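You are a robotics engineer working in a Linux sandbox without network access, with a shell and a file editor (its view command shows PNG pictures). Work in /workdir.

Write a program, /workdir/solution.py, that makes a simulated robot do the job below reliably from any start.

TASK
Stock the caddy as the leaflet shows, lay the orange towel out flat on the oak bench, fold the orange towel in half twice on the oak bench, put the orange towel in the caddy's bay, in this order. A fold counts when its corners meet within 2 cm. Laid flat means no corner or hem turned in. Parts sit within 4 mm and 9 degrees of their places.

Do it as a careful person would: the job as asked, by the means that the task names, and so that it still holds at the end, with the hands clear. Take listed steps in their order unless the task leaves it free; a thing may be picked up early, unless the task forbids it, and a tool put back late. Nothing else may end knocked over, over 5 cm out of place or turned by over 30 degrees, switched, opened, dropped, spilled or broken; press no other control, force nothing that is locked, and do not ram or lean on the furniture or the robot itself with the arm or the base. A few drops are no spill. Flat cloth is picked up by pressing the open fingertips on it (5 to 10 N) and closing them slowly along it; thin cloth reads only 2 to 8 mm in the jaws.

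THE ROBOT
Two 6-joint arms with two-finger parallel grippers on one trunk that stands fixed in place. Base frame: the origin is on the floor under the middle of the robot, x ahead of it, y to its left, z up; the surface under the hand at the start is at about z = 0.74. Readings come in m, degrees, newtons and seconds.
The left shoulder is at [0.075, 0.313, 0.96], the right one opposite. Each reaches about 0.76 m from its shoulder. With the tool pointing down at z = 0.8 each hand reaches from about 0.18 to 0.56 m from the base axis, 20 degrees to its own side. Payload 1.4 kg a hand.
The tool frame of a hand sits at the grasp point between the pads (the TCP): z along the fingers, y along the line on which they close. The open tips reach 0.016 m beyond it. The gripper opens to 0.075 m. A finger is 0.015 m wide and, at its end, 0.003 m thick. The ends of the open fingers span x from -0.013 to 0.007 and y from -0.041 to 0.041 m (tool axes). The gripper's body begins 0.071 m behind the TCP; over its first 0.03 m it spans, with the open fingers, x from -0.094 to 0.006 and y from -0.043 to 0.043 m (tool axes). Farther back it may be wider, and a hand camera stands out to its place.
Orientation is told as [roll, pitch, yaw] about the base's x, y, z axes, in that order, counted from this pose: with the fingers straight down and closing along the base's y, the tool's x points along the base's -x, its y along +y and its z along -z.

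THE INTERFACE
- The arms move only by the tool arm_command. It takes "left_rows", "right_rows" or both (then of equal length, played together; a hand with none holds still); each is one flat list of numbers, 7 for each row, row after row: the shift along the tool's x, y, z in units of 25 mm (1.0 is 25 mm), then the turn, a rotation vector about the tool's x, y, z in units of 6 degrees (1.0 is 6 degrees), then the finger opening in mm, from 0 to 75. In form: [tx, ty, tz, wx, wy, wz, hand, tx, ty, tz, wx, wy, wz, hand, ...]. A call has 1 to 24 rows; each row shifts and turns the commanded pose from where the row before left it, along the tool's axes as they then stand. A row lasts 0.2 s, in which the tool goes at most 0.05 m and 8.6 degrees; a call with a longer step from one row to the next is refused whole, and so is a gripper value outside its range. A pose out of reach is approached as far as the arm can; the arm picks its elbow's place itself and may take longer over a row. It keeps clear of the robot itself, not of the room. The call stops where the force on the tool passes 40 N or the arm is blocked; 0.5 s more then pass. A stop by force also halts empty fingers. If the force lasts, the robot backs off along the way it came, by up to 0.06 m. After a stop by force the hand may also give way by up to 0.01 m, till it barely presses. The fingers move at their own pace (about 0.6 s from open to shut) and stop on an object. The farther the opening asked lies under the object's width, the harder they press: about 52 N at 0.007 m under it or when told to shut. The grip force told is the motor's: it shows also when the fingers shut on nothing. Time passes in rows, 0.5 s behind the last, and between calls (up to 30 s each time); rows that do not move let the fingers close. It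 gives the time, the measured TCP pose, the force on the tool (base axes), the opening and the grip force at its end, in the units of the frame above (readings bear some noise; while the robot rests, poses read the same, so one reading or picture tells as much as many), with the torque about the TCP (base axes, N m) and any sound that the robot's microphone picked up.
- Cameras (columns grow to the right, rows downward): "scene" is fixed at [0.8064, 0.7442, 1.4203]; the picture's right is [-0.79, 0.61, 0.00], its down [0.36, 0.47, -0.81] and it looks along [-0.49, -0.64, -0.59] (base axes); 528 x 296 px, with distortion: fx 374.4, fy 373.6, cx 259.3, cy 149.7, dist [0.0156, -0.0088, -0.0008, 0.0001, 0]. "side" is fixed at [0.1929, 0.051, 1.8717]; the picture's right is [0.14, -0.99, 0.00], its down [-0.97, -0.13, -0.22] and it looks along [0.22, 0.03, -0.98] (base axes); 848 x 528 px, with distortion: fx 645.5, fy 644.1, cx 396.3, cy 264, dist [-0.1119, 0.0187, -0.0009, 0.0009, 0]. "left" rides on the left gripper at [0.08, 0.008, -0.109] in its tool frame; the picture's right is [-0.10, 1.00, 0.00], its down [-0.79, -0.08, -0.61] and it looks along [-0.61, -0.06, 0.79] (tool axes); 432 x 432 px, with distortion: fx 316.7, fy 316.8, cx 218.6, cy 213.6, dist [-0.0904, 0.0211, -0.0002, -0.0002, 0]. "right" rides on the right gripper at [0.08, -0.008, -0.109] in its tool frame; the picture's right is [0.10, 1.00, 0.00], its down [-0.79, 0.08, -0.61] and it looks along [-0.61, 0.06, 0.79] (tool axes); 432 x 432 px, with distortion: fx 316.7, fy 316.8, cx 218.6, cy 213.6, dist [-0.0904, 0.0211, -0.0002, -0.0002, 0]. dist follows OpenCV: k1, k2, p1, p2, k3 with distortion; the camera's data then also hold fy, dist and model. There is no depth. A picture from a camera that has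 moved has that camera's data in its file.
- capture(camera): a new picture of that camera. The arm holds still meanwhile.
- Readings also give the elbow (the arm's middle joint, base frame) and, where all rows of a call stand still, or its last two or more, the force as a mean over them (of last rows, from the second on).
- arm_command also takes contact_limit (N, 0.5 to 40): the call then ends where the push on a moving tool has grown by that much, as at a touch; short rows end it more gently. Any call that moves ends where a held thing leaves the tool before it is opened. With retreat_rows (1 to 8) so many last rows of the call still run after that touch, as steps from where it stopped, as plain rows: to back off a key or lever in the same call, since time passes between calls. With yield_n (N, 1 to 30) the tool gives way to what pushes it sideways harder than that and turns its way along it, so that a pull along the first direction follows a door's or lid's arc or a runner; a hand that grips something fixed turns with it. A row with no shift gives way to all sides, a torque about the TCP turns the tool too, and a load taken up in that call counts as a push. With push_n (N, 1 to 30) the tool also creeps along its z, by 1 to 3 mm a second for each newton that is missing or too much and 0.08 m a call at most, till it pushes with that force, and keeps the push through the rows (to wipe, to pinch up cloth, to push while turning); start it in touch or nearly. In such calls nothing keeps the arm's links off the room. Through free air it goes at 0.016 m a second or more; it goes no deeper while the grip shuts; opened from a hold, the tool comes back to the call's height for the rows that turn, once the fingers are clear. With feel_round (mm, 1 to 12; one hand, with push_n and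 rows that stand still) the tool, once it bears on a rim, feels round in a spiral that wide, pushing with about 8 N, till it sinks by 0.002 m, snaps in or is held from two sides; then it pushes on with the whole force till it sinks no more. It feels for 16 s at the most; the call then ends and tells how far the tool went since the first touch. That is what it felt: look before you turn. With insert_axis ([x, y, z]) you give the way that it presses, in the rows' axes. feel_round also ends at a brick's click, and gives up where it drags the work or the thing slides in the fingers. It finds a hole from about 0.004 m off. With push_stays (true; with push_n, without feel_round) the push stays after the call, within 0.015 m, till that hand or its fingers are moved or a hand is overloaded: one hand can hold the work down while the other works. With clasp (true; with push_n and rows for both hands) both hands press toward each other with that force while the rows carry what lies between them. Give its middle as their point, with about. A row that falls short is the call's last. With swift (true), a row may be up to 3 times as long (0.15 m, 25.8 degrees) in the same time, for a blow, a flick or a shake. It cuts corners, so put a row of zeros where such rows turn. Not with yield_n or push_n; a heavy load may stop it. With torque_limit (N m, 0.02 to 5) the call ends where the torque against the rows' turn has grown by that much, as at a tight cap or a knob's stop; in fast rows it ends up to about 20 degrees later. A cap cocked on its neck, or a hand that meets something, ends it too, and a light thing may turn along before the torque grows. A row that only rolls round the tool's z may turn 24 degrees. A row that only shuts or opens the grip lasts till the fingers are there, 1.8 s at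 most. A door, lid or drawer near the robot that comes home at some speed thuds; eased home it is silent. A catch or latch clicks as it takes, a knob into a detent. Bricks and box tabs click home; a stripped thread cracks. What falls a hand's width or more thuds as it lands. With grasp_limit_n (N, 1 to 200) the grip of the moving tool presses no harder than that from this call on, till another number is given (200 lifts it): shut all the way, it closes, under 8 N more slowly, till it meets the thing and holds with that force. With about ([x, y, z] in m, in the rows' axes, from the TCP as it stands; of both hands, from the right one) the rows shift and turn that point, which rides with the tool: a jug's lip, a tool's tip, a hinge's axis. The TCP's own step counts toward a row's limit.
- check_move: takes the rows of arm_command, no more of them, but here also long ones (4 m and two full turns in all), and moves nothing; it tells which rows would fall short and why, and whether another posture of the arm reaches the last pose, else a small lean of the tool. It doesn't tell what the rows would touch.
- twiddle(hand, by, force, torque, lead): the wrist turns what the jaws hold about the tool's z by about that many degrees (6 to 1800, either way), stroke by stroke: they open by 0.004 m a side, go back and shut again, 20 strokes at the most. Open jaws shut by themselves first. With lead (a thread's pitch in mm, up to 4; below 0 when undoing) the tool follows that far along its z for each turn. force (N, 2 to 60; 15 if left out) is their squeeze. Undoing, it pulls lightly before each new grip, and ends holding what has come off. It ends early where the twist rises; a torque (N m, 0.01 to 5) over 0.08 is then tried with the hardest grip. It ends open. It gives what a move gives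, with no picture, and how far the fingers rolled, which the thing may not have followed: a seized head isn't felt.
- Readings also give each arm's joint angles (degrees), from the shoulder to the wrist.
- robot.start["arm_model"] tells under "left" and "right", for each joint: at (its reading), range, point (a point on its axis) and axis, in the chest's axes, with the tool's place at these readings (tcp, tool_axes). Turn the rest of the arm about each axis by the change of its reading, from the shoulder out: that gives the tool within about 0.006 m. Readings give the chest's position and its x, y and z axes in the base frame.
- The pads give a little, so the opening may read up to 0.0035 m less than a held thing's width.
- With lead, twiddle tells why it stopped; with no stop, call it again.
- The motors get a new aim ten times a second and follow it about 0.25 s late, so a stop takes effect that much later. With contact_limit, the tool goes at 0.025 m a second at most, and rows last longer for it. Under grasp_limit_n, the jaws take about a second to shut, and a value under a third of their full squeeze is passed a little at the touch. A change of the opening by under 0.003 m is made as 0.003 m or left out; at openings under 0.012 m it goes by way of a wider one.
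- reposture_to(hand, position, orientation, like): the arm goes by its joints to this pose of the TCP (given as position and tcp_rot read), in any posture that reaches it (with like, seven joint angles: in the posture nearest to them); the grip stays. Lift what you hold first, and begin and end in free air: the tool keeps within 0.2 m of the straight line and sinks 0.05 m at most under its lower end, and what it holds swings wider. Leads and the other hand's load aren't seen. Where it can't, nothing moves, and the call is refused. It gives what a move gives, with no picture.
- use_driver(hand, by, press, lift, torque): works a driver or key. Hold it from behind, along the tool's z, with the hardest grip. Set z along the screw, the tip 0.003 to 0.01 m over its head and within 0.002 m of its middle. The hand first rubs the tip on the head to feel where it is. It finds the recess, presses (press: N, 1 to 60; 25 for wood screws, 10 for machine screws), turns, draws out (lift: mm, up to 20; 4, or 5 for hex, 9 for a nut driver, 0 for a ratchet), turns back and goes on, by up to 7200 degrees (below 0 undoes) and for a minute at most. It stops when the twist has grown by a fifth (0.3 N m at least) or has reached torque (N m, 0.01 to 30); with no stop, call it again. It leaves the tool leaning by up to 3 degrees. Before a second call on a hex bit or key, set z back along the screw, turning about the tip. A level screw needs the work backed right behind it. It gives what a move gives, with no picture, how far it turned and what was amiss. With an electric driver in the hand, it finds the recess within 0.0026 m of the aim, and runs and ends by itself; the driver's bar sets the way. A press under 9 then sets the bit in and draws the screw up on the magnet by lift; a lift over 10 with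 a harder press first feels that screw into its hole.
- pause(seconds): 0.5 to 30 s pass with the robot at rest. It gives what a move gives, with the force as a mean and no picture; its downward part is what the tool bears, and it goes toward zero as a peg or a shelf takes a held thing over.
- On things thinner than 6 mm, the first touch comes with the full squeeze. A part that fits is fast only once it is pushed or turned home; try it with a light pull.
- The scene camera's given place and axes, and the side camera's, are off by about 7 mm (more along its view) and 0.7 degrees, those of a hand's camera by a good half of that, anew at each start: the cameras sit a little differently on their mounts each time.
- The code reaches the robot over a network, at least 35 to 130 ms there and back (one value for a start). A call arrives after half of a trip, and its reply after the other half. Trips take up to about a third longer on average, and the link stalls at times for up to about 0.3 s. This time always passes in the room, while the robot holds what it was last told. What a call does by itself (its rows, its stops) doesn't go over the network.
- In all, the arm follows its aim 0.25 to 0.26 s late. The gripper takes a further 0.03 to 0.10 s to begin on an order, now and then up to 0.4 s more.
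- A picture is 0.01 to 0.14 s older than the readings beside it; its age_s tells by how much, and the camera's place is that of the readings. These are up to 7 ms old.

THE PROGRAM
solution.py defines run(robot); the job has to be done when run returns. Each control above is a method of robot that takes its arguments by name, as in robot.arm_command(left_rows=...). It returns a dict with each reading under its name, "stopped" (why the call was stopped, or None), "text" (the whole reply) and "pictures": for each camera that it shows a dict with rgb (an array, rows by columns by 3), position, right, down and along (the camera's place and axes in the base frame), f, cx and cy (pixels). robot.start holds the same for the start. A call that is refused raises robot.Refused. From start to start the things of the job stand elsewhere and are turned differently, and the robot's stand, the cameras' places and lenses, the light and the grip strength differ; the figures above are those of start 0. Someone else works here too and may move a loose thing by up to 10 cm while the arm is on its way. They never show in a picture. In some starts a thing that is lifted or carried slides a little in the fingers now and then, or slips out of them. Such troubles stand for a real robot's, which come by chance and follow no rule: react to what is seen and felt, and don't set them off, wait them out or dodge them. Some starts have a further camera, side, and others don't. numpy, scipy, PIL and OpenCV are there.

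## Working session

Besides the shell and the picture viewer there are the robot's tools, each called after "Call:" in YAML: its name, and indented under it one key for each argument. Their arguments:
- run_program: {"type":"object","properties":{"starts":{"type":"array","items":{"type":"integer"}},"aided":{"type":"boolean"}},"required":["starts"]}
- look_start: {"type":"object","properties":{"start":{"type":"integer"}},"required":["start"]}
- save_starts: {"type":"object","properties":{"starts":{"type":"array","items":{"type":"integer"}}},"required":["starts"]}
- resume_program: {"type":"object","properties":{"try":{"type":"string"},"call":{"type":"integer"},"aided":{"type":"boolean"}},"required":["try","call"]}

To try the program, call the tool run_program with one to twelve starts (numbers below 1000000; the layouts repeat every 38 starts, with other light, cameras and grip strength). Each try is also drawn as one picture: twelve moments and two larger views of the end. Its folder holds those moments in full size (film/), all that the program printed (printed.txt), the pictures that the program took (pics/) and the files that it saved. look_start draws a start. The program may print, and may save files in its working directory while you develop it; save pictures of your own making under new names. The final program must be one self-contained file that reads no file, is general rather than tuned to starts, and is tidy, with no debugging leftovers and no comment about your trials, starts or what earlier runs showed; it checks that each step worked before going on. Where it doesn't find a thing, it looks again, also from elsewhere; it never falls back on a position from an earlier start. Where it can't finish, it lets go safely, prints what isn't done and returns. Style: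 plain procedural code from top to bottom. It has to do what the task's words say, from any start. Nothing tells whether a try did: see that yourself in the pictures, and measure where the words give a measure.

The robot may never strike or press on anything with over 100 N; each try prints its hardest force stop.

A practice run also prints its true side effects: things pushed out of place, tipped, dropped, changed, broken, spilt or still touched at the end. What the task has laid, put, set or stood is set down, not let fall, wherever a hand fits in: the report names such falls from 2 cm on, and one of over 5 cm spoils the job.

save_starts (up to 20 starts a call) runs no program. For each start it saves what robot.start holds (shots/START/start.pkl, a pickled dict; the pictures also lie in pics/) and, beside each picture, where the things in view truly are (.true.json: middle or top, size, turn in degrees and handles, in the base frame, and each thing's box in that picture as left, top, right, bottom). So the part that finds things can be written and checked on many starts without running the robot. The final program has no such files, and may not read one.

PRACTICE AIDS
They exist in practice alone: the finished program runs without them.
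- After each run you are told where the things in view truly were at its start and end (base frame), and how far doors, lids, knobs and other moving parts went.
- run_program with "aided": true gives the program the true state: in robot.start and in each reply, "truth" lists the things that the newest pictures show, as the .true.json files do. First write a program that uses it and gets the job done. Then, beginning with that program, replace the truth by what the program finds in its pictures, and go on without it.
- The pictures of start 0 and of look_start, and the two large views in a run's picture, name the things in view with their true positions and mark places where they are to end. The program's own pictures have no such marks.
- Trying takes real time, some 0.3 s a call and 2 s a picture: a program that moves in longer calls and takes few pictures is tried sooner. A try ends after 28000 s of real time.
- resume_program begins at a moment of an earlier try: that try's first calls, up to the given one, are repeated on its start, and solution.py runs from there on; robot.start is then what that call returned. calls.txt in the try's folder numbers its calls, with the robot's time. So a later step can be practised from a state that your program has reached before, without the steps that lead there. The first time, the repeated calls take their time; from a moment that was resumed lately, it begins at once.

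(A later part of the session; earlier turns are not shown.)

```bash
cd /workdir && sed -n 1,520p src/towel.py
```

```text
# ---------------------------------------------------------------- seeing the towel

SIDE = 0.31
FINE = 0.002
CLOTH_Z = BENCH_Z + 0.003


def dark_lines(view):
    """How much darker each pixel is than what lies to both sides of it, as at a crease or a loose edge."""
    shade = np.log(cv2.GaussianBlur(view["colour"][..., :2].sum(-1), (0, 0), 1.0) + 20)
    return cv2.morphologyEx(shade, cv2.MORPH_BLACKHAT, cv2.getStructuringElement(cv2.MORPH_ELLIPSE, (11, 11)))


def cloth_map(views, middle, z=CLOTH_Z):
    """The towel as seen from above on a fine grid: how deep inside it each cell lies, its creases, and its outline, anticlockwise.

    A view that is at odds with the others is left out."""
    span = np.arange(-0.32, 0.32, FINE)
    points = np.stack(np.broadcast_arrays(middle[0] + span[:, None], middle[1] + span[None, :], z), -1)
    layers = np.array([[sample(image, pixels) for image in (view["clear"], colour_mask(view, "orange"), dark_lines(view))] for view in views for pixels in [project(view, points)]])
    clear, orange, dark = np.moveaxis(layers * (layers[:, :1] > 0.99), 1, 0)
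    odds = (clear * np.abs(orange - orange.sum(0) / np.maximum(clear.sum(0), 1))).sum((1, 2)) * FINE ** 2
    log('odds', odds.round(4))  #dev
    clear, orange, dark = (layer[odds < 0.003 + 1.6 * np.median(odds)] for layer in (clear, orange, dark))
    origin, seen, share = points[0, 0], clear.sum(0), orange.sum(0) / np.maximum(clear.sum(0), 1)
    labels, count = ndimage.label(ndimage.binary_closing(ndimage.binary_opening(share > 0.5, iterations=2), iterations=2))
    if not count or np.bincount(labels.ravel())[1:].max() * FINE ** 2 < 0.004:
        return None
    mask = ndimage.binary_erosion(ndimage.binary_fill_holes(labels == 1 + np.argmax(np.bincount(labels.ravel())[1:])))
    cells = max(cv2.findContours(mask.T.astype(np.uint8), cv2.RETR_EXTERNAL, cv2.CHAIN_APPROX_NONE)[0], key=len)[::-1, 0]
    ring = ndimage.gaussian_filter1d(cells * FINE, 1.0, axis=0, mode="wrap")
    run = np.concatenate([[0], np.cumsum(np.linalg.norm(np.roll(ring, -1, 0) - ring, axis=1))])
    outline = np.column_stack([np.interp(np.arange(0, run[-1], FINE), run[:-1], ring[:, k], period=run[-1]) for k in (0, 1)])
    return {"origin": origin, "creases": (dark > 0.06).sum(0) >= 2, "outline": origin + np.pad(outline, ((0, 0), (0, 1))), "area": mask.sum() * FINE ** 2,
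            "depth": FINE * (ndimage.distance_transform_edt(mask) - ndimage.distance_transform_edt(~mask)).astype(np.float32),
            "middle": origin + np.append(np.argwhere(mask).mean(0) * FINE, 0), "unseen": int((ndimage.binary_dilation(mask, iterations=3) & ~mask & (seen == 0)).sum())}


def depth_in(cloth, points):
    """How far inside the towel's outline the points lie."""
    return sample(cloth["depth"] + 1, (np.asarray(points) - cloth["origin"])[..., 1::-1] / FINE) - 1


def corners_of(cloth, reach=0.026):
    """The sharp corners of the outline: place, angle, and the ways along the two edges."""
    outline, k = cloth["outline"], round(reach / FINE)
    after, before = np.roll(outline, -k, 0) - outline, np.roll(outline, k, 0) - outline
    angle = np.degrees(np.arctan2(np.cross(after, before)[:, 2], (after * before).sum(1))) % 360
    sharpest = np.nonzero((angle == ndimage.minimum_filter1d(angle, 2 * k + 1, mode="wrap")) & (angle < 135))[0]
    return [{"at": outline[i] - 0.002 * unit(after[i] + before[i]), "angle": angle[i], "index": i} for i in sharpest]


def whole_hems(cloth):
    """The stretches of the outline that are straight, as long as a side and end in corners: how far each is from that, and its ends, anticlockwise."""
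    corners, hems = corners_of(cloth), []
    for a in corners:
        for b in corners:
            chord = b["at"] - a["at"]
            if abs(np.linalg.norm(chord) - SIDE) < 0.025 and max(a["angle"], b["angle"]) < 122:
                between = np.roll(cloth["outline"], -a["index"], 0)[:(b["index"] - a["index"]) % len(cloth["outline"])]
                bend = np.abs((between - a["at"]) @ cross(UP, unit(chord))).max()
                if bend < 0.06:
                    hems.append((150 * abs(np.linalg.norm(chord) - SIDE + 0.005) + 80 * bend + 0.04 * (abs(a["angle"] - 95) + abs(b["angle"] - 95)), a["at"], b["at"]))
    return hems


def box_of(cloth):
    """The four corners, anticlockwise, of the straight sides that best fit the outline."""
    outline = cloth["outline"]
    box = np.pad(cv2.boxPoints(cv2.minAreaRect((outline[:, :2] * 1000).astype(np.float32))) / 1000.0, ((0, 0), (0, 1))) + outline[0, 2] * UP
    box = box[np.argsort([bearing(corner - box.mean(0)) for corner in box])]
    normals, offsets = [], []
    for a, b in zip(box, np.roll(box, -1, 0)):
        along, inward = ((outline - a) @ np.column_stack([unit(b - a), cross(UP, unit(b - a))])).T
        own = (np.abs(along / np.linalg.norm(b - a) - 0.5) < 0.4) & (inward < 0.3 * np.linalg.norm(box - np.roll(box, 1, 0), axis=1).min())
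        slope, start = np.polyfit(along[own], inward[own], 1) if own.sum() > 5 else (0.0, 0.0)
        normals.append(cross(UP, unit(b - a)) - slope * unit(b - a))
        offsets.append(normals[-1] @ a + start)
    return np.array([np.linalg.solve([normals[k - 1], normals[k], UP], [offsets[k - 1], offsets[k], outline[0, 2]]) for k in range(4)])


def shows_as(cloth, least, most, share=0.97, blunt=0.013):
    """Whether the towel fills that share of a box whose short and long sides lie between these lengths, and comes that near to its corners."""
    box = box_of(cloth)
    sides = np.linalg.norm(box - np.roll(box, 1, 0), axis=1).reshape(2, 2)
    sides = sides[:, np.argsort(sides.sum(0))]
    log('shape', np.round(box[:, :2], 3).tolist(), (sides.T * 1000).round().tolist(), depth_in(cloth, box).round(3), round(cloth['area'] / sides.mean(0).prod(), 3))  #dev
    return (sides > least).all() and (sides < most).all() and cloth["area"] > share * sides.mean(0).prod() and depth_in(cloth, box).min() > -blunt


def creased(cloth, depth):
    """Whether a crease or a loose edge shows farther inside the outline than this."""
    log('creases', [int((cloth["creases"] & (cloth["depth"] > d)).sum()) for d in (0.008, 0.012, 0.016, 0.02, 0.03)])  #dev
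    return (cloth["creases"] & (cloth["depth"] > depth)).sum() > 12


def is_flat(cloth):
    """Whether the towel shows as its whole square, with no corner or hem turned in."""
    return shows_as(cloth, SIDE - 0.017, SIDE + 0.016) and not creased(cloth, 0.01)


def note_towel(middle, way=heading(0), half=(SIDE / 2, SIDE / 2), height=0.05):
    state["things"]["towel"] = {"name": "towel", "at": np.array([*middle[:2], BENCH_Z]), "axes": rot(UP * math.radians(bearing(way))), "half": np.array(half), "top": BENCH_Z + height}


def see_towel(z=CLOTH_Z):
    """Both hands look down on the towel in turn. Where it isn't, they look over the bench for it."""
    for attempt in range(3):
        views, middle = [], state["things"].get("towel", {}).get("at")
        for hand in OTHER if middle is not None else ():
            park(OTHER[hand])
            state["grip"][hand] = 75.0
            for shift, tilt in ((-0.08, -15), (0.05, -5)):
                views.append(look_at(hand, middle + [shift, 0, 0], -0.6 * bearing(middle - ARM_BASE[hand]), tilt, 0.38))
        park("right")
        cloth = cloth_map([view for view in views if view], middle, z) if any(views) else None
        if cloth:
            box = box_of(cloth)
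            note_towel(box.mean(0), box[1] - box[0], np.linalg.norm(box[1:3] - box[:2], axis=1) / 2)
            CLOTHS.append(cloth); log('cloth', round(cloth['area'] / SIDE ** 2, 3), cloth['unseen'], cloth['middle'].round(3)); snap('seen', ('side',) * ('side' in state['robot'].start['pictures']) or ('scene',))  #dev
            if cloth["unseen"] < 10 or (attempt and np.linalg.norm(box.mean(0) - middle) < 0.03):
                return cloth
        else:
            park("left")
            note_heap(look_over(OUTLOOKS))
    return cloth


def edge_shift(view, start, end, outward):
    """How far outward of this line the view shows the towel's edge, or 0 if it doesn't show it."""
    steps = np.arange(-0.04, 0.04, 0.001)
    pixels = project(view, np.linspace(start, end, 16)[:, None] + steps[:, None] * outward)
    clear, orange = sample(view["clear"], pixels) > 0.99, sample(colour_mask(view, "orange"), pixels) > 0.5
    inside, beyond = (ndimage.minimum_filter1d(clear & part, 7, axis=1) for part in (orange, ~orange))
    found = np.array([steps[4 + np.argmax(row)] + 0.0005 for row in inside[:, :-8] & beyond[:, 8:] if row.any()])
    agreeing = max((found[np.abs(found - shift) < 0.003] for shift in found), key=len, default=[])
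    log('edge', len(found), len(agreeing), np.round(np.mean(agreeing), 4) if len(agreeing) else '')  #dev
    return float(np.mean(agreeing)) if len(agreeing) >= 4 else 0.0


def corner_of(cloth, way):
    """The corner of the towel's box that lies this way and to the right of it, and the two ways that lead outward from it."""
    box = box_of(cloth)
    k = int(np.argmax(box @ (way + cross(way, UP))))
    return box[k], np.array([unit(box[k] - box[k - 1]), unit(box[k] - box[(k + 1) % 4])])


def corner_score(shade, inside):
    """How well each cell of a picture from above shows as a corner: two edges lead away from it, beyond which it gets darker or the towel ends."""
    rim = ndimage.binary_dilation(inside) & ~ndimage.binary_erosion(inside, iterations=3, border_value=1)
    edges = []
    for turned in (np.asarray, np.transpose):
        drop = ndimage.maximum_filter1d(np.roll(turned(shade), 2, 0) - np.roll(turned(shade), -2, 0), 3, axis=0)
        drop = np.where(turned(rim), 0.1, np.clip(drop, -0.1, 0.1) * turned(inside))
        slanted = [np.mean([np.roll(drop, (round(slope * k), k), (0, 1)) for k in range(6, 50, 3)], axis=0) for slope in np.arange(-0.42, 0.43, 0.06)]
        edges.append(turned(np.max(slanted, axis=0)))
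    return np.minimum(*edges) * inside


def loose_corners(view, corner, ways):
    """The corners of the layers that the view shows near this corner of the towel: first the top layer's, then the outermost ones."""
    span = np.arange(-0.075, 0.03, 0.0005)
    points = corner + span[:, None, None] * ways[0] + span[None, :, None] * ways[1]
    pixels = project(view, points)
    labels, _ = ndimage.label(ndimage.binary_opening(sample(colour_mask(view, "orange"), pixels) * (sample(view["clear"], pixels) > 0.99) > 0.5, iterations=2))
    inside = labels == 1 + np.argmax(np.bincount(labels.ravel(), minlength=2)[1:])
    score = corner_score(cv2.GaussianBlur(sample(np.log(view["colour"][..., :2].sum(-1) + 20), pixels), (0, 0), 1.2), inside)[60:, 60:]
    points, inside = points[60:, 60:], inside[60:, 60:]
    if inside.sum() < 400:
        return []
    outermost = [points[inside][np.argmax(points[inside] @ (slant @ ways))] for slant in np.array([[1, 1], [2.1, 1], [1, 2.1]])]
    peaks = points[(score > 0.065) & (score == ndimage.maximum_filter(score, 7))]
    return [min(peaks, key=lambda peak: peak @ ways.sum(0), default=outermost[0])] + outermost


def see_corners(hand, cloth, way, top):
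    """The hand looks straight down on a corner of the folded towel, whose top lies at that height, for the corners of its layers."""
    corner, ways = corner_of(cloth, way)
    park(OTHER[hand])
    state["grip"][hand] = 75.0
    view = look_at(hand, corner - 0.008 * ways.sum(0), 0, -22, 0.21)
    corners = loose_corners(view, np.append(corner[:2], top - 0.001), ways) if view else []
    log('CORNERS', hand, round(top, 3), round(1000 * spread(corners)), (np.array(corners + [corner])[:, :2] * 1000).round(1).tolist(), ways[0].round(3).tolist(), true_corners())  #dev
    return corners


def spread(corners):
    """The widest distance between these corners, seen from above."""
    return max((np.linalg.norm((a - b)[:2]) for a in corners for b in corners), default=math.inf)


def bounds(corners, ways):
    """The middle and the outer corner of the least box, along these ways, that holds the corners."""
    own, back = np.array(corners) @ ways.T, np.linalg.pinv(ways).T
    return (own.min(0) + own.max(0)) / 2 @ back, own.max(0) @ back


# ---------------------------------------------------------------- handling cloth
# A hold is where the fingertips touch the cloth and how the hand is turned: x, y, z, yaw, tilt and lean.
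# The tilt keeps both fingertips level; the lean raises the left one.

TIP = np.array([0.005, 0.0, 0.016])
LOW_TILTS, HIGH_TILTS = range(-12, 43, 6), range(-11, 71, 9)
GOOD = 6.0
THINNEST, EMPTY = 0.002, 0.0012
SIDES = {"left": 1, "right": -1}


def hold_pose(hold):
    R = rot(heading(hold[3]) * math.radians(hold[5])) @ tool_axes(hold[3], hold[4])
    return hold[:3] - R @ TIP, R


def hold_now(hand):
    p, R = tool_now(hand)
    yaw, lean, back = Rotation.from_matrix(R @ TOOL_DOWN.T).as_euler("ZXY", degrees=True)
    return np.array([*(p + R @ TIP), yaw, -back, lean])


def shifted(hold, shift):
    return hold + np.pad(shift, (0, 3))


def above(hold, height):
    return shifted(hold, height * UP)


def off_trunk(hand, hold):
    """The hold, tilted or set forward as far as it takes to keep the hand off the robot's trunk."""
    changes = sorted(((ahead, more) for ahead in np.arange(0, 0.06, 0.003) for more in range(-30, 31, 2)), key=lambda change: 3000 * change[0] + abs(change[1]))
    holds = (hold + [ahead, 0, 0, 0, more, 0] for ahead, more in changes if not more or LOW_TILTS[0] <= hold[4] + more <= 46)
    return next((near for near in holds if to_trunk(hold_pose(near)) > 0.005 and (near[4] == hold[4] or within_reach(hand, hold_pose(near)) > 0)), hold)


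def lead(stations, step=0.02, **options):
    """Leads the hands together through the stations, each of which gives a hold for every hand."""
    stations = [{hand: hold_now(hand) for hand in stations[0]}] + [{hand: off_trunk(hand, hold) for hand, hold in holds.items()} for holds in stations]
    paths = {hand: [] for hand in stations[0]}
    for a, b in zip(stations, stations[1:]):
        count = max(steps_between(hold_pose(a[hand]), hold_pose(b[hand]), step) for hand in paths)
        for hand in paths:
            paths[hand] += [read_joints(hand, *hold_pose(hold)) for hold in np.linspace(a[hand], b[hand], count + 1)[1:]]
    return command(paths, **options)


def room_for(hand, hold, opening):
    return clearance(hand, hold_pose(hold), opening, None, ("towel", "bench"))


def ease(hand, hold, opening=0.04, push=7):
    """The merit of a hold: the degrees that the joints have left there, or 1 for each 3 mm of clearance, also when it is pressed down."""
    pose = hold_pose(hold)
    reach = within_reach(hand, pose)
    if reach > -8 and hold[2] < BENCH_Z + 0.012 and to_trunk(pose) < 0.04:
        q = read_joints(hand, *pose)
        reach = min(reach, to_trunk(pose_for(hand, q + give_of(hand, TIP, push + 2, q))) / 0.002)
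    return min(reach, room_for(hand, hold, opening) / 0.003 - 2, GOOD) if reach > -8 else reach
< truncated lines 260-265 >
...   for candidate in candidates:
        least = GOOD
        for merit in merits(candidate):
            least = min(least, merit)
            if least <= best[0] + 0.1:
                break
        else:
            best = least, candidate
        if best[0] >= GOOD:
            break
    return best


def hold_options(hand, places, tilt, tilts, opening=0.04, push=7):
    """Holds at these places, rows of cost, point, yaw and lean, with each tilt: their merits and the holds, the best first."""
    options = [(min(merit, 4 * merit) - cost - 0.04 * abs(hold[4] - tilt), hold) for cost, point, yaw, lean in places
               for hold in (np.array([*point, yaw, t, lean]) for t in tilts) for merit in [ease(hand, hold, opening, push)]]
    return sorted(options, key=lambda option: -option[0])[:40]


def best_station(options):
    """The holds, one from each hand's options, that suit best and keep the arms apart, after their merit."""
    if len(options) == 1:
        return next((choices[0][0], {hand: choices[0][1]}) for hand, choices in options.items())
    left, right = ([(merit, hold, arm_balls(hand, read_joints(hand, *hold_pose(hold)))) for merit, hold in options[hand]] for hand in OTHER)
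    merit, a, b = max(((min(a[0], b[0]) + 0.5 * max(a[0], b[0]) + 1000 * min(apart(a[2], b[2]) - 0.022, 0), a[1], b[1]) for a in left for b in right), key=lambda choice: choice[0])
    return merit / 1.5, {"left": a, "right": b}


def station(wishes, twists=(0, -12, 12, -28, 28), leans=(1.0, 0.6, 0.3, 0.0)):
    """The holds nearest to the wished ones that the hands can take, at the same points."""
    tilts = LOW_TILTS if min(wish[2] for wish in wishes.values()) < 0.8 else HIGH_TILTS
    merit, holds = best_station({hand: hold_options(hand, [(0.1 * abs(twist) + 0.08 * abs(lean - wish[5]), wish[:3], wish[3] + twist, lean)
                                                           for twist in twists for lean in {part * wish[5] for part in leans}], wish[4], tilts) for hand, wish in wishes.items()})
    log('station', round(merit, 1), {h[0]: np.round(v, 3).tolist() for h, v in holds.items()})  #dev
    return holds


def pinch_places(cloth, corner, yaw, opening, margin):
    """For yaws about this one, the place nearest to the corner that has both open fingertips on the cloth."""
    span = np.arange(-0.08, 0.081, 0.002)
    points, places = corner + np.stack(np.meshgrid(span, span, [0.0]), -1).reshape(-1, 3), []
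    for turn in range(-165, 166, 15):
        tips = [points + s * (opening / 2 + 0.002) * heading(yaw + turn + 90) + a * heading(yaw + turn) for s in (-1, 1) for a in (-0.002, 0.004)]
        far = np.linalg.norm(points - corner, axis=1) + (np.min([depth_in(cloth, tip) for tip in tips], axis=0) < margin)
        places.append((0.05 * abs(turn) + 150 * max(0.0, far.min() - 0.5 * opening - 1.5 * margin), points[np.argmin(far)], yaw + turn, 0.0))
    return places


def bear_on(hand, hold, force):
    """Lowers the fingers in small steps till they rest, and bears on them."""
    for _ in range(8):
        gap = hold_now(hand)[2] - hold[2]
        if gap < 0.001 or (nudge(hand, min(gap, 0.004))[2] > -0.0008 and gap < 0.003):
            break
    for push in (2.0, force):
        for _ in range(4):
            if press(hand, TIP, push)[2] > -0.0012:
                break
    log('pressed', hand, np.round((hold_now(hand) - hold) * [1000, 1000, 1000, 1, 1, 1], 1), state['reply'][hand + '_contact_force'], extra())  #dev


def touch_down(hand, hold, opening, force):
    """Sets the open fingers on the cloth. False if something is in the way or the hand doesn't get there."""
    if room_for(hand, hold, opening) < 0:
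        log('IN THE WAY', hand, hold.round(3))  #dev
        return False
    state["grip"][hand], hover = 1000 * opening, min(hold[2] - BENCH_Z, 0.007) + 0.007
    travel(hand, hold_pose(above(hold, hover + 0.022)), ("towel",))
    lead([{hand: above(hold, hover + 0.004)}], 0.008)
    settle(hand, hold_pose(above(hold, hover))[0], 0.0015)
    if np.linalg.norm((hold_now(hand) - above(hold, hover))[:3]) > 0.018:
        return False
    bear_on(hand, hold, force)
    return True


def rub(ways, force, opening=None):
    """Leads each hand through its holds while the fingertips bear down with this force."""
    paths = {hand: [read_joints(hand, *hold_pose(hold)) for hold in holds] for hand, holds in ways.items()}
    return command({hand: [q + give_of(hand, TIP, force, q) for q in path] for hand, path in paths.items()}, True, opening)


def closing_way(hold, way):
    """The level line along which the fingers close, pointing more or less that way."""
    return heading(hold[3] + 90) * np.sign(heading(hold[3] + 90) @ way)


def closed_to(width, hold, opening, inward, scoop):
    """The hold once the fingers have closed to this width, the inner one standing still. The hand leans on, up to the scoop's angle, to keep the outer one down."""
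    first = math.radians(abs(hold[5]))
    lean = min(math.asin(min(1.0, opening * math.sin(first) / max(width, 0.001))), max(first, math.radians(scoop)))
    shift = (opening * math.cos(first) - width * math.cos(lean)) / 2 * closing_way(hold, inward)
    return np.append(shifted(hold, shift)[:5], math.copysign(math.degrees(lean), hold[5]))


def scoop_for(hand, hold, opening, push, inward, most):
    """The most that the hand can lean over while its fingers close."""
    return next((scoop for scoop in range(most, 15, -8) if ease(hand, closed_to(0.014, hold, opening, inward, scoop), 0.025, push) > 0), 0)


def close_on(holds, opening, force, inward, most):
    """Closes the fingers slowly along the cloth; those on the inward side, if there is one, stay where they are. False if they don't get shut."""
    for part in (1.0, 1.0, 0.8, 0.6):
        ways, count = {}, int(max(width_now(hand) for hand in holds) / 0.004) + 1
        for hand, hold in holds.items():
            scoop = scoop_for(hand, hold, opening, force, inward, most * (part > 0.9))
            way = np.array([closed_to(width, hold, opening, inward, scoop) for width in np.linspace(width_now(hand), 0, count + 1)])
            ways[hand] = hold_now(hand) + way[1:] - way[0]
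        if not (rub(ways, part * force, 0.0) or set_grip(holds, 0.0)):
            for hand in holds: log('closed', hand, np.round((hold_now(hand) - holds[hand]) * [1000, 1000, 1000, 1, 1, 1], 1), state['reply'][hand + '_contact_force'], width_now(hand), 'scoop', scoop, part, extra())  #dev
            return True
        for hand in holds:
            state["grip"][hand] = 1000 * width_now(hand)
            relax(hand)
            press(hand, TIP, part * force)
    log('NOT SHUT')  #dev
    return False


def has_cloth(hands, least):
    return all(width_now(hand) > least for hand in hands)


def release(ways, opening, stroke=0.0, onward=np.zeros(3), rise=0.0):
    """Opens the fingers bit by bit while the hands right themselves; of each pair only the one that is ahead along the hand's way moves.

    The other then rises by so much and strokes flat what they held, along that way and onward, and the hands go up."""
    holds = {hand: hold_now(hand) for hand in ways}
    ways = {hand: closing_way(holds[hand], way) for hand, way in ways.items()}
    stations = [{hand: shifted(hold, part * (opening - width_now(hand)) / 2 * ways[hand]) * [1, 1, 1, 1, 1, (1 - part) ** 2] for hand, hold in holds.items()}
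                for part in np.linspace(0, 1, 9)[1:]]
    lead(stations, touching=True, opening=opening)
    snap('opened', ('scene',))  #dev
    risen = {hand: above(hold, rise) for hand, hold in stations[-1].items()}
    stroked = {hand: shifted(hold, stroke * (unit(ways[hand] + onward) + 0.2 * UP)) for hand, hold in risen.items()}
    if stroke:
        lead([risen] * bool(rise) + [stroked], 0.006, touching=True)
    lead([{hand: above(hold, 0.025) for hand, hold in stroked.items()}, station({hand: above(hold, 0.06) for hand, hold in stations[-1].items()}, (0,))], 0.012)


def pinch(holds, opening, force, inward, least, scoop=0):
    """Presses the open fingers on the cloth, closes them along it and lifts a little. Lets go again if the jaws hold too little.

    Gives the holds with the fingers shut where the inner one stood, at the height at which each hand has felt the cloth."""
    if all(touch_down(hand, hold, opening, force) for hand, hold in holds.items()):
        felt = {hand: np.array([*(hold_now(hand) + np.pad(opening / 2 * closing_way(hold, inward), (0, 3)))[:2],
                                CLOTH_Z + np.clip(hold_now(hand)[2] - hold[2], -0.004, 0.003), *hold[3:]]) for hand, hold in holds.items()}
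        if close_on(holds, opening, force, inward, scoop):
            lead([{hand: np.array([*hold_now(hand)[:2], hold[2] + 0.01, *hold[3:]]) for hand, hold in holds.items()}], 0.004)
            if has_cloth(holds, least):
                return felt
    log('PINCH FAILED', [width_now(hand) for hand in holds])  #dev
    release({hand: -inward for hand in holds}, opening)
    return None


def carry(stations, least, step=0.015):
    """Leads the hands through the stations with the cloth. False if they lose it or don't get there."""
    for _ in range(3):
        if not lead(stations, step, touching=True) or not has_cloth(stations[0], least):
            break
        away = [sum(np.linalg.norm((hold_now(hand) - hold)[:3]) for hand, hold in holds.items()) for holds in stations]
        stations = stations[min(int(np.argmin(away)) + 1, len(stations) - 1):]
    return has_cloth(stations[0], least) and all(np.linalg.norm((hold_now(hand) - hold)[:3]) < 0.04 for hand, hold in stations[-1].items())


def put_down(hands):
    """Lowers the hands, and what cloth they still hold, to the nearest free part of the bench, and lets go there."""
    log('PUT DOWN', [width_now(hand) for hand in hands])  #dev
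    here = {hand: hold_now(hand) for hand in hands}
    shifts = sorted((np.array([x, y, 0]) for x in np.arange(-0.2, 0.21, 0.02) for y in np.arange(-0.5, 0.51, 0.02)), key=np.linalg.norm)
    places = {hand: np.array([*hold[:2], CLOTH_Z + 0.025]) for hand, hold in here.items()}
    shift = next((shift for shift in shifts for points in [shift + list(places.values())]
                  if gaps(points, ("towel", "bench")).min() > 0.06 and points[:, 0].min() > max(state["front"] + 0.04, 0.27)), shifts[0])
    if any(width_now(hand) > EMPTY for hand in hands):
        carry([station({hand: shifted(hold, shift) for hand, hold in here.items()}),
               station({hand: np.array([*(places[hand] + shift), hold[3], 10, 0]) for hand, hold in here.items()})], -1)
    release({hand: np.zeros(3) for hand in hands}, 0.05)


# ---------------------------------------------------------------- making room

def patch_points(middle, ahead):
    span = np.linspace(-SIDE / 2, SIDE / 2, 11)
    return middle + np.array([[a, b] for a in span for b in span if max(abs(a), abs(b)) > SIDE / 2 - 0.001]) @ [ahead, cross(UP, ahead)]


def best_patch():
    """The best patch of the bench for the spread towel: its merit, its middle and the way that its far hem faces."""
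    def merits(patch):
        _, middle, ahead = patch
        yield GOOD - 25 * max(0.0, middle[1] - 0.08) - 40 * max(0.0, 0.035 - middle[1])
        for without, more, liked in ((("leaflet",), 0.0, 0.04), ((), 0.008, 0.024)):
            room = gaps(patch_points(middle, ahead), ("bench", "towel") + without).min() + more
            yield min(GOOD * room / liked, (room - 0.01) / 0.0005)
        for hand, side in (("right", -1), ("left", 1)):
            holds = [np.array([*(middle + (SIDE / 2 - 0.012) * ahead + side * (SIDE / 2 - inset) * cross(UP, ahead)), bearing(ahead) - side * yaw, tilt, 0])
                     for inset in (0.025, 0.055) for yaw, tilt in ((60, 18), (60, 30), (45, 24), (45, 30), (45, 36))]
            yield best_of(holds, lambda hold: [3 + ease(hand, hold)])[0]

    best = max(state["front"] + 0.018, 0.27)
    patches = [(abs(y - 0.05) + 0.006 * abs(turn) + 3 * abs(near - best), np.array([near + SIDE / 2 * (1 + math.sin(math.radians(abs(turn)))), y, CLOTH_Z]), heading(turn))
               for turn in (0, -6, 6, -12, 12) for near in best + np.arange(-0.035, 0.03, 0.007) if near > state["front"] + 0.008 for y in np.arange(-0.1, 0.2, 0.008)]
    merit, (_, middle, ahead) = best_of(sorted(patches, key=lambda patch: patch[0]), merits)
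    return merit, middle, ahead


def see_tray():
    """Finds the tray anew."""
    park("right")
    for distance in (0.33, 0.42):
        at = state["things"]["tray"]["at"]
        views = [view for turn in (-25, 25) for view in [look_at("left", at, turn, -5, distance)] if view]
        tray = views and find_tray(views, at)
        log('tray', tray and (tray['at'].round(3), round(bearing(tray['axes'][:, 0])), round(tray['score'], 2)), TRUTH.get(NM['tray'], {}).get('centre'), TRUTH.get(NM['tray'], {}).get('yaw'))  #dev
        if tray:
            state["things"]["tray"] = dict(tray, name="tray")
            return True
    return False


def slide_tray(goal):
    """The left hand takes the empty tray by the middle of a long wall and slides it to the goal."""
    for _ in range(3):
        tray = state["things"].pop("tray")
        shift, across = goal - tray["at"], tray["axes"][:, 1] * np.sign(tray["axes"][1, 1])
        wall = tray["at"] + (TRAY_HALF[1] - 0.003) * across + 0.007 * UP
        hold = best_of([np.array([*wall, bearing(across) - 90, tilt, 0]) for tilt in sorted(LOW_TILTS, key=abs)], lambda hold: (ease("left", hold), ease("left", shifted(hold, shift))))[1]
        state["things"]["tray"], state["grip"]["left"] = tray, 40.0
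        travel("left", hold_pose(above(hold, 0.04)))
        lead([{"left": above(hold, 0.004)}], 0.008)
        settle("left", hold_pose(hold)[0], 0.0015)
        set_grip(["left"], 0.0, grasp_limit_n=200)
        log('tray held', width_now('left'), state['reply']['left_contact_force'])  #dev
        lead([{"left": shifted(hold_now("left"), shift + 0.001 * UP)}], 0.008, touching=True)
        set_grip(["left"], 0.03)
        lead([{"left": above(hold_now("left"), 0.05)}], 0.01)
        tray["at"] = goal
        if see_tray() and np.linalg.norm(state["things"]["tray"]["at"] - goal) < 0.015:
            return True
    return False


def make_room():
    """Chooses the patch for the towel, and slides the tray aside if it leaves too little room."""
    seen = "tray" in state["things"] and see_tray()
    merit, *patch = best_patch()
    if seen and merit < GOOD - 0.5:
        tray = state["things"].pop("tray")
        better, *wider = best_patch()
        state["things"]["tray"] = tray
        if better > merit + 0.5:
            state["tray home"] = tray["at"]
            places = [tray["at"] + [0, y, 0] for y in np.arange(0.02, max(0.03, state["left end"] - 0.06 - tray["at"][1]), 0.01)]
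            slide_tray(max(places, key=lambda at: min(gap_to_box(dict(tray, at=at), TRAY_HALF, TRAY_TOP, patch_points(*wider)).min(), 0.045)))
```

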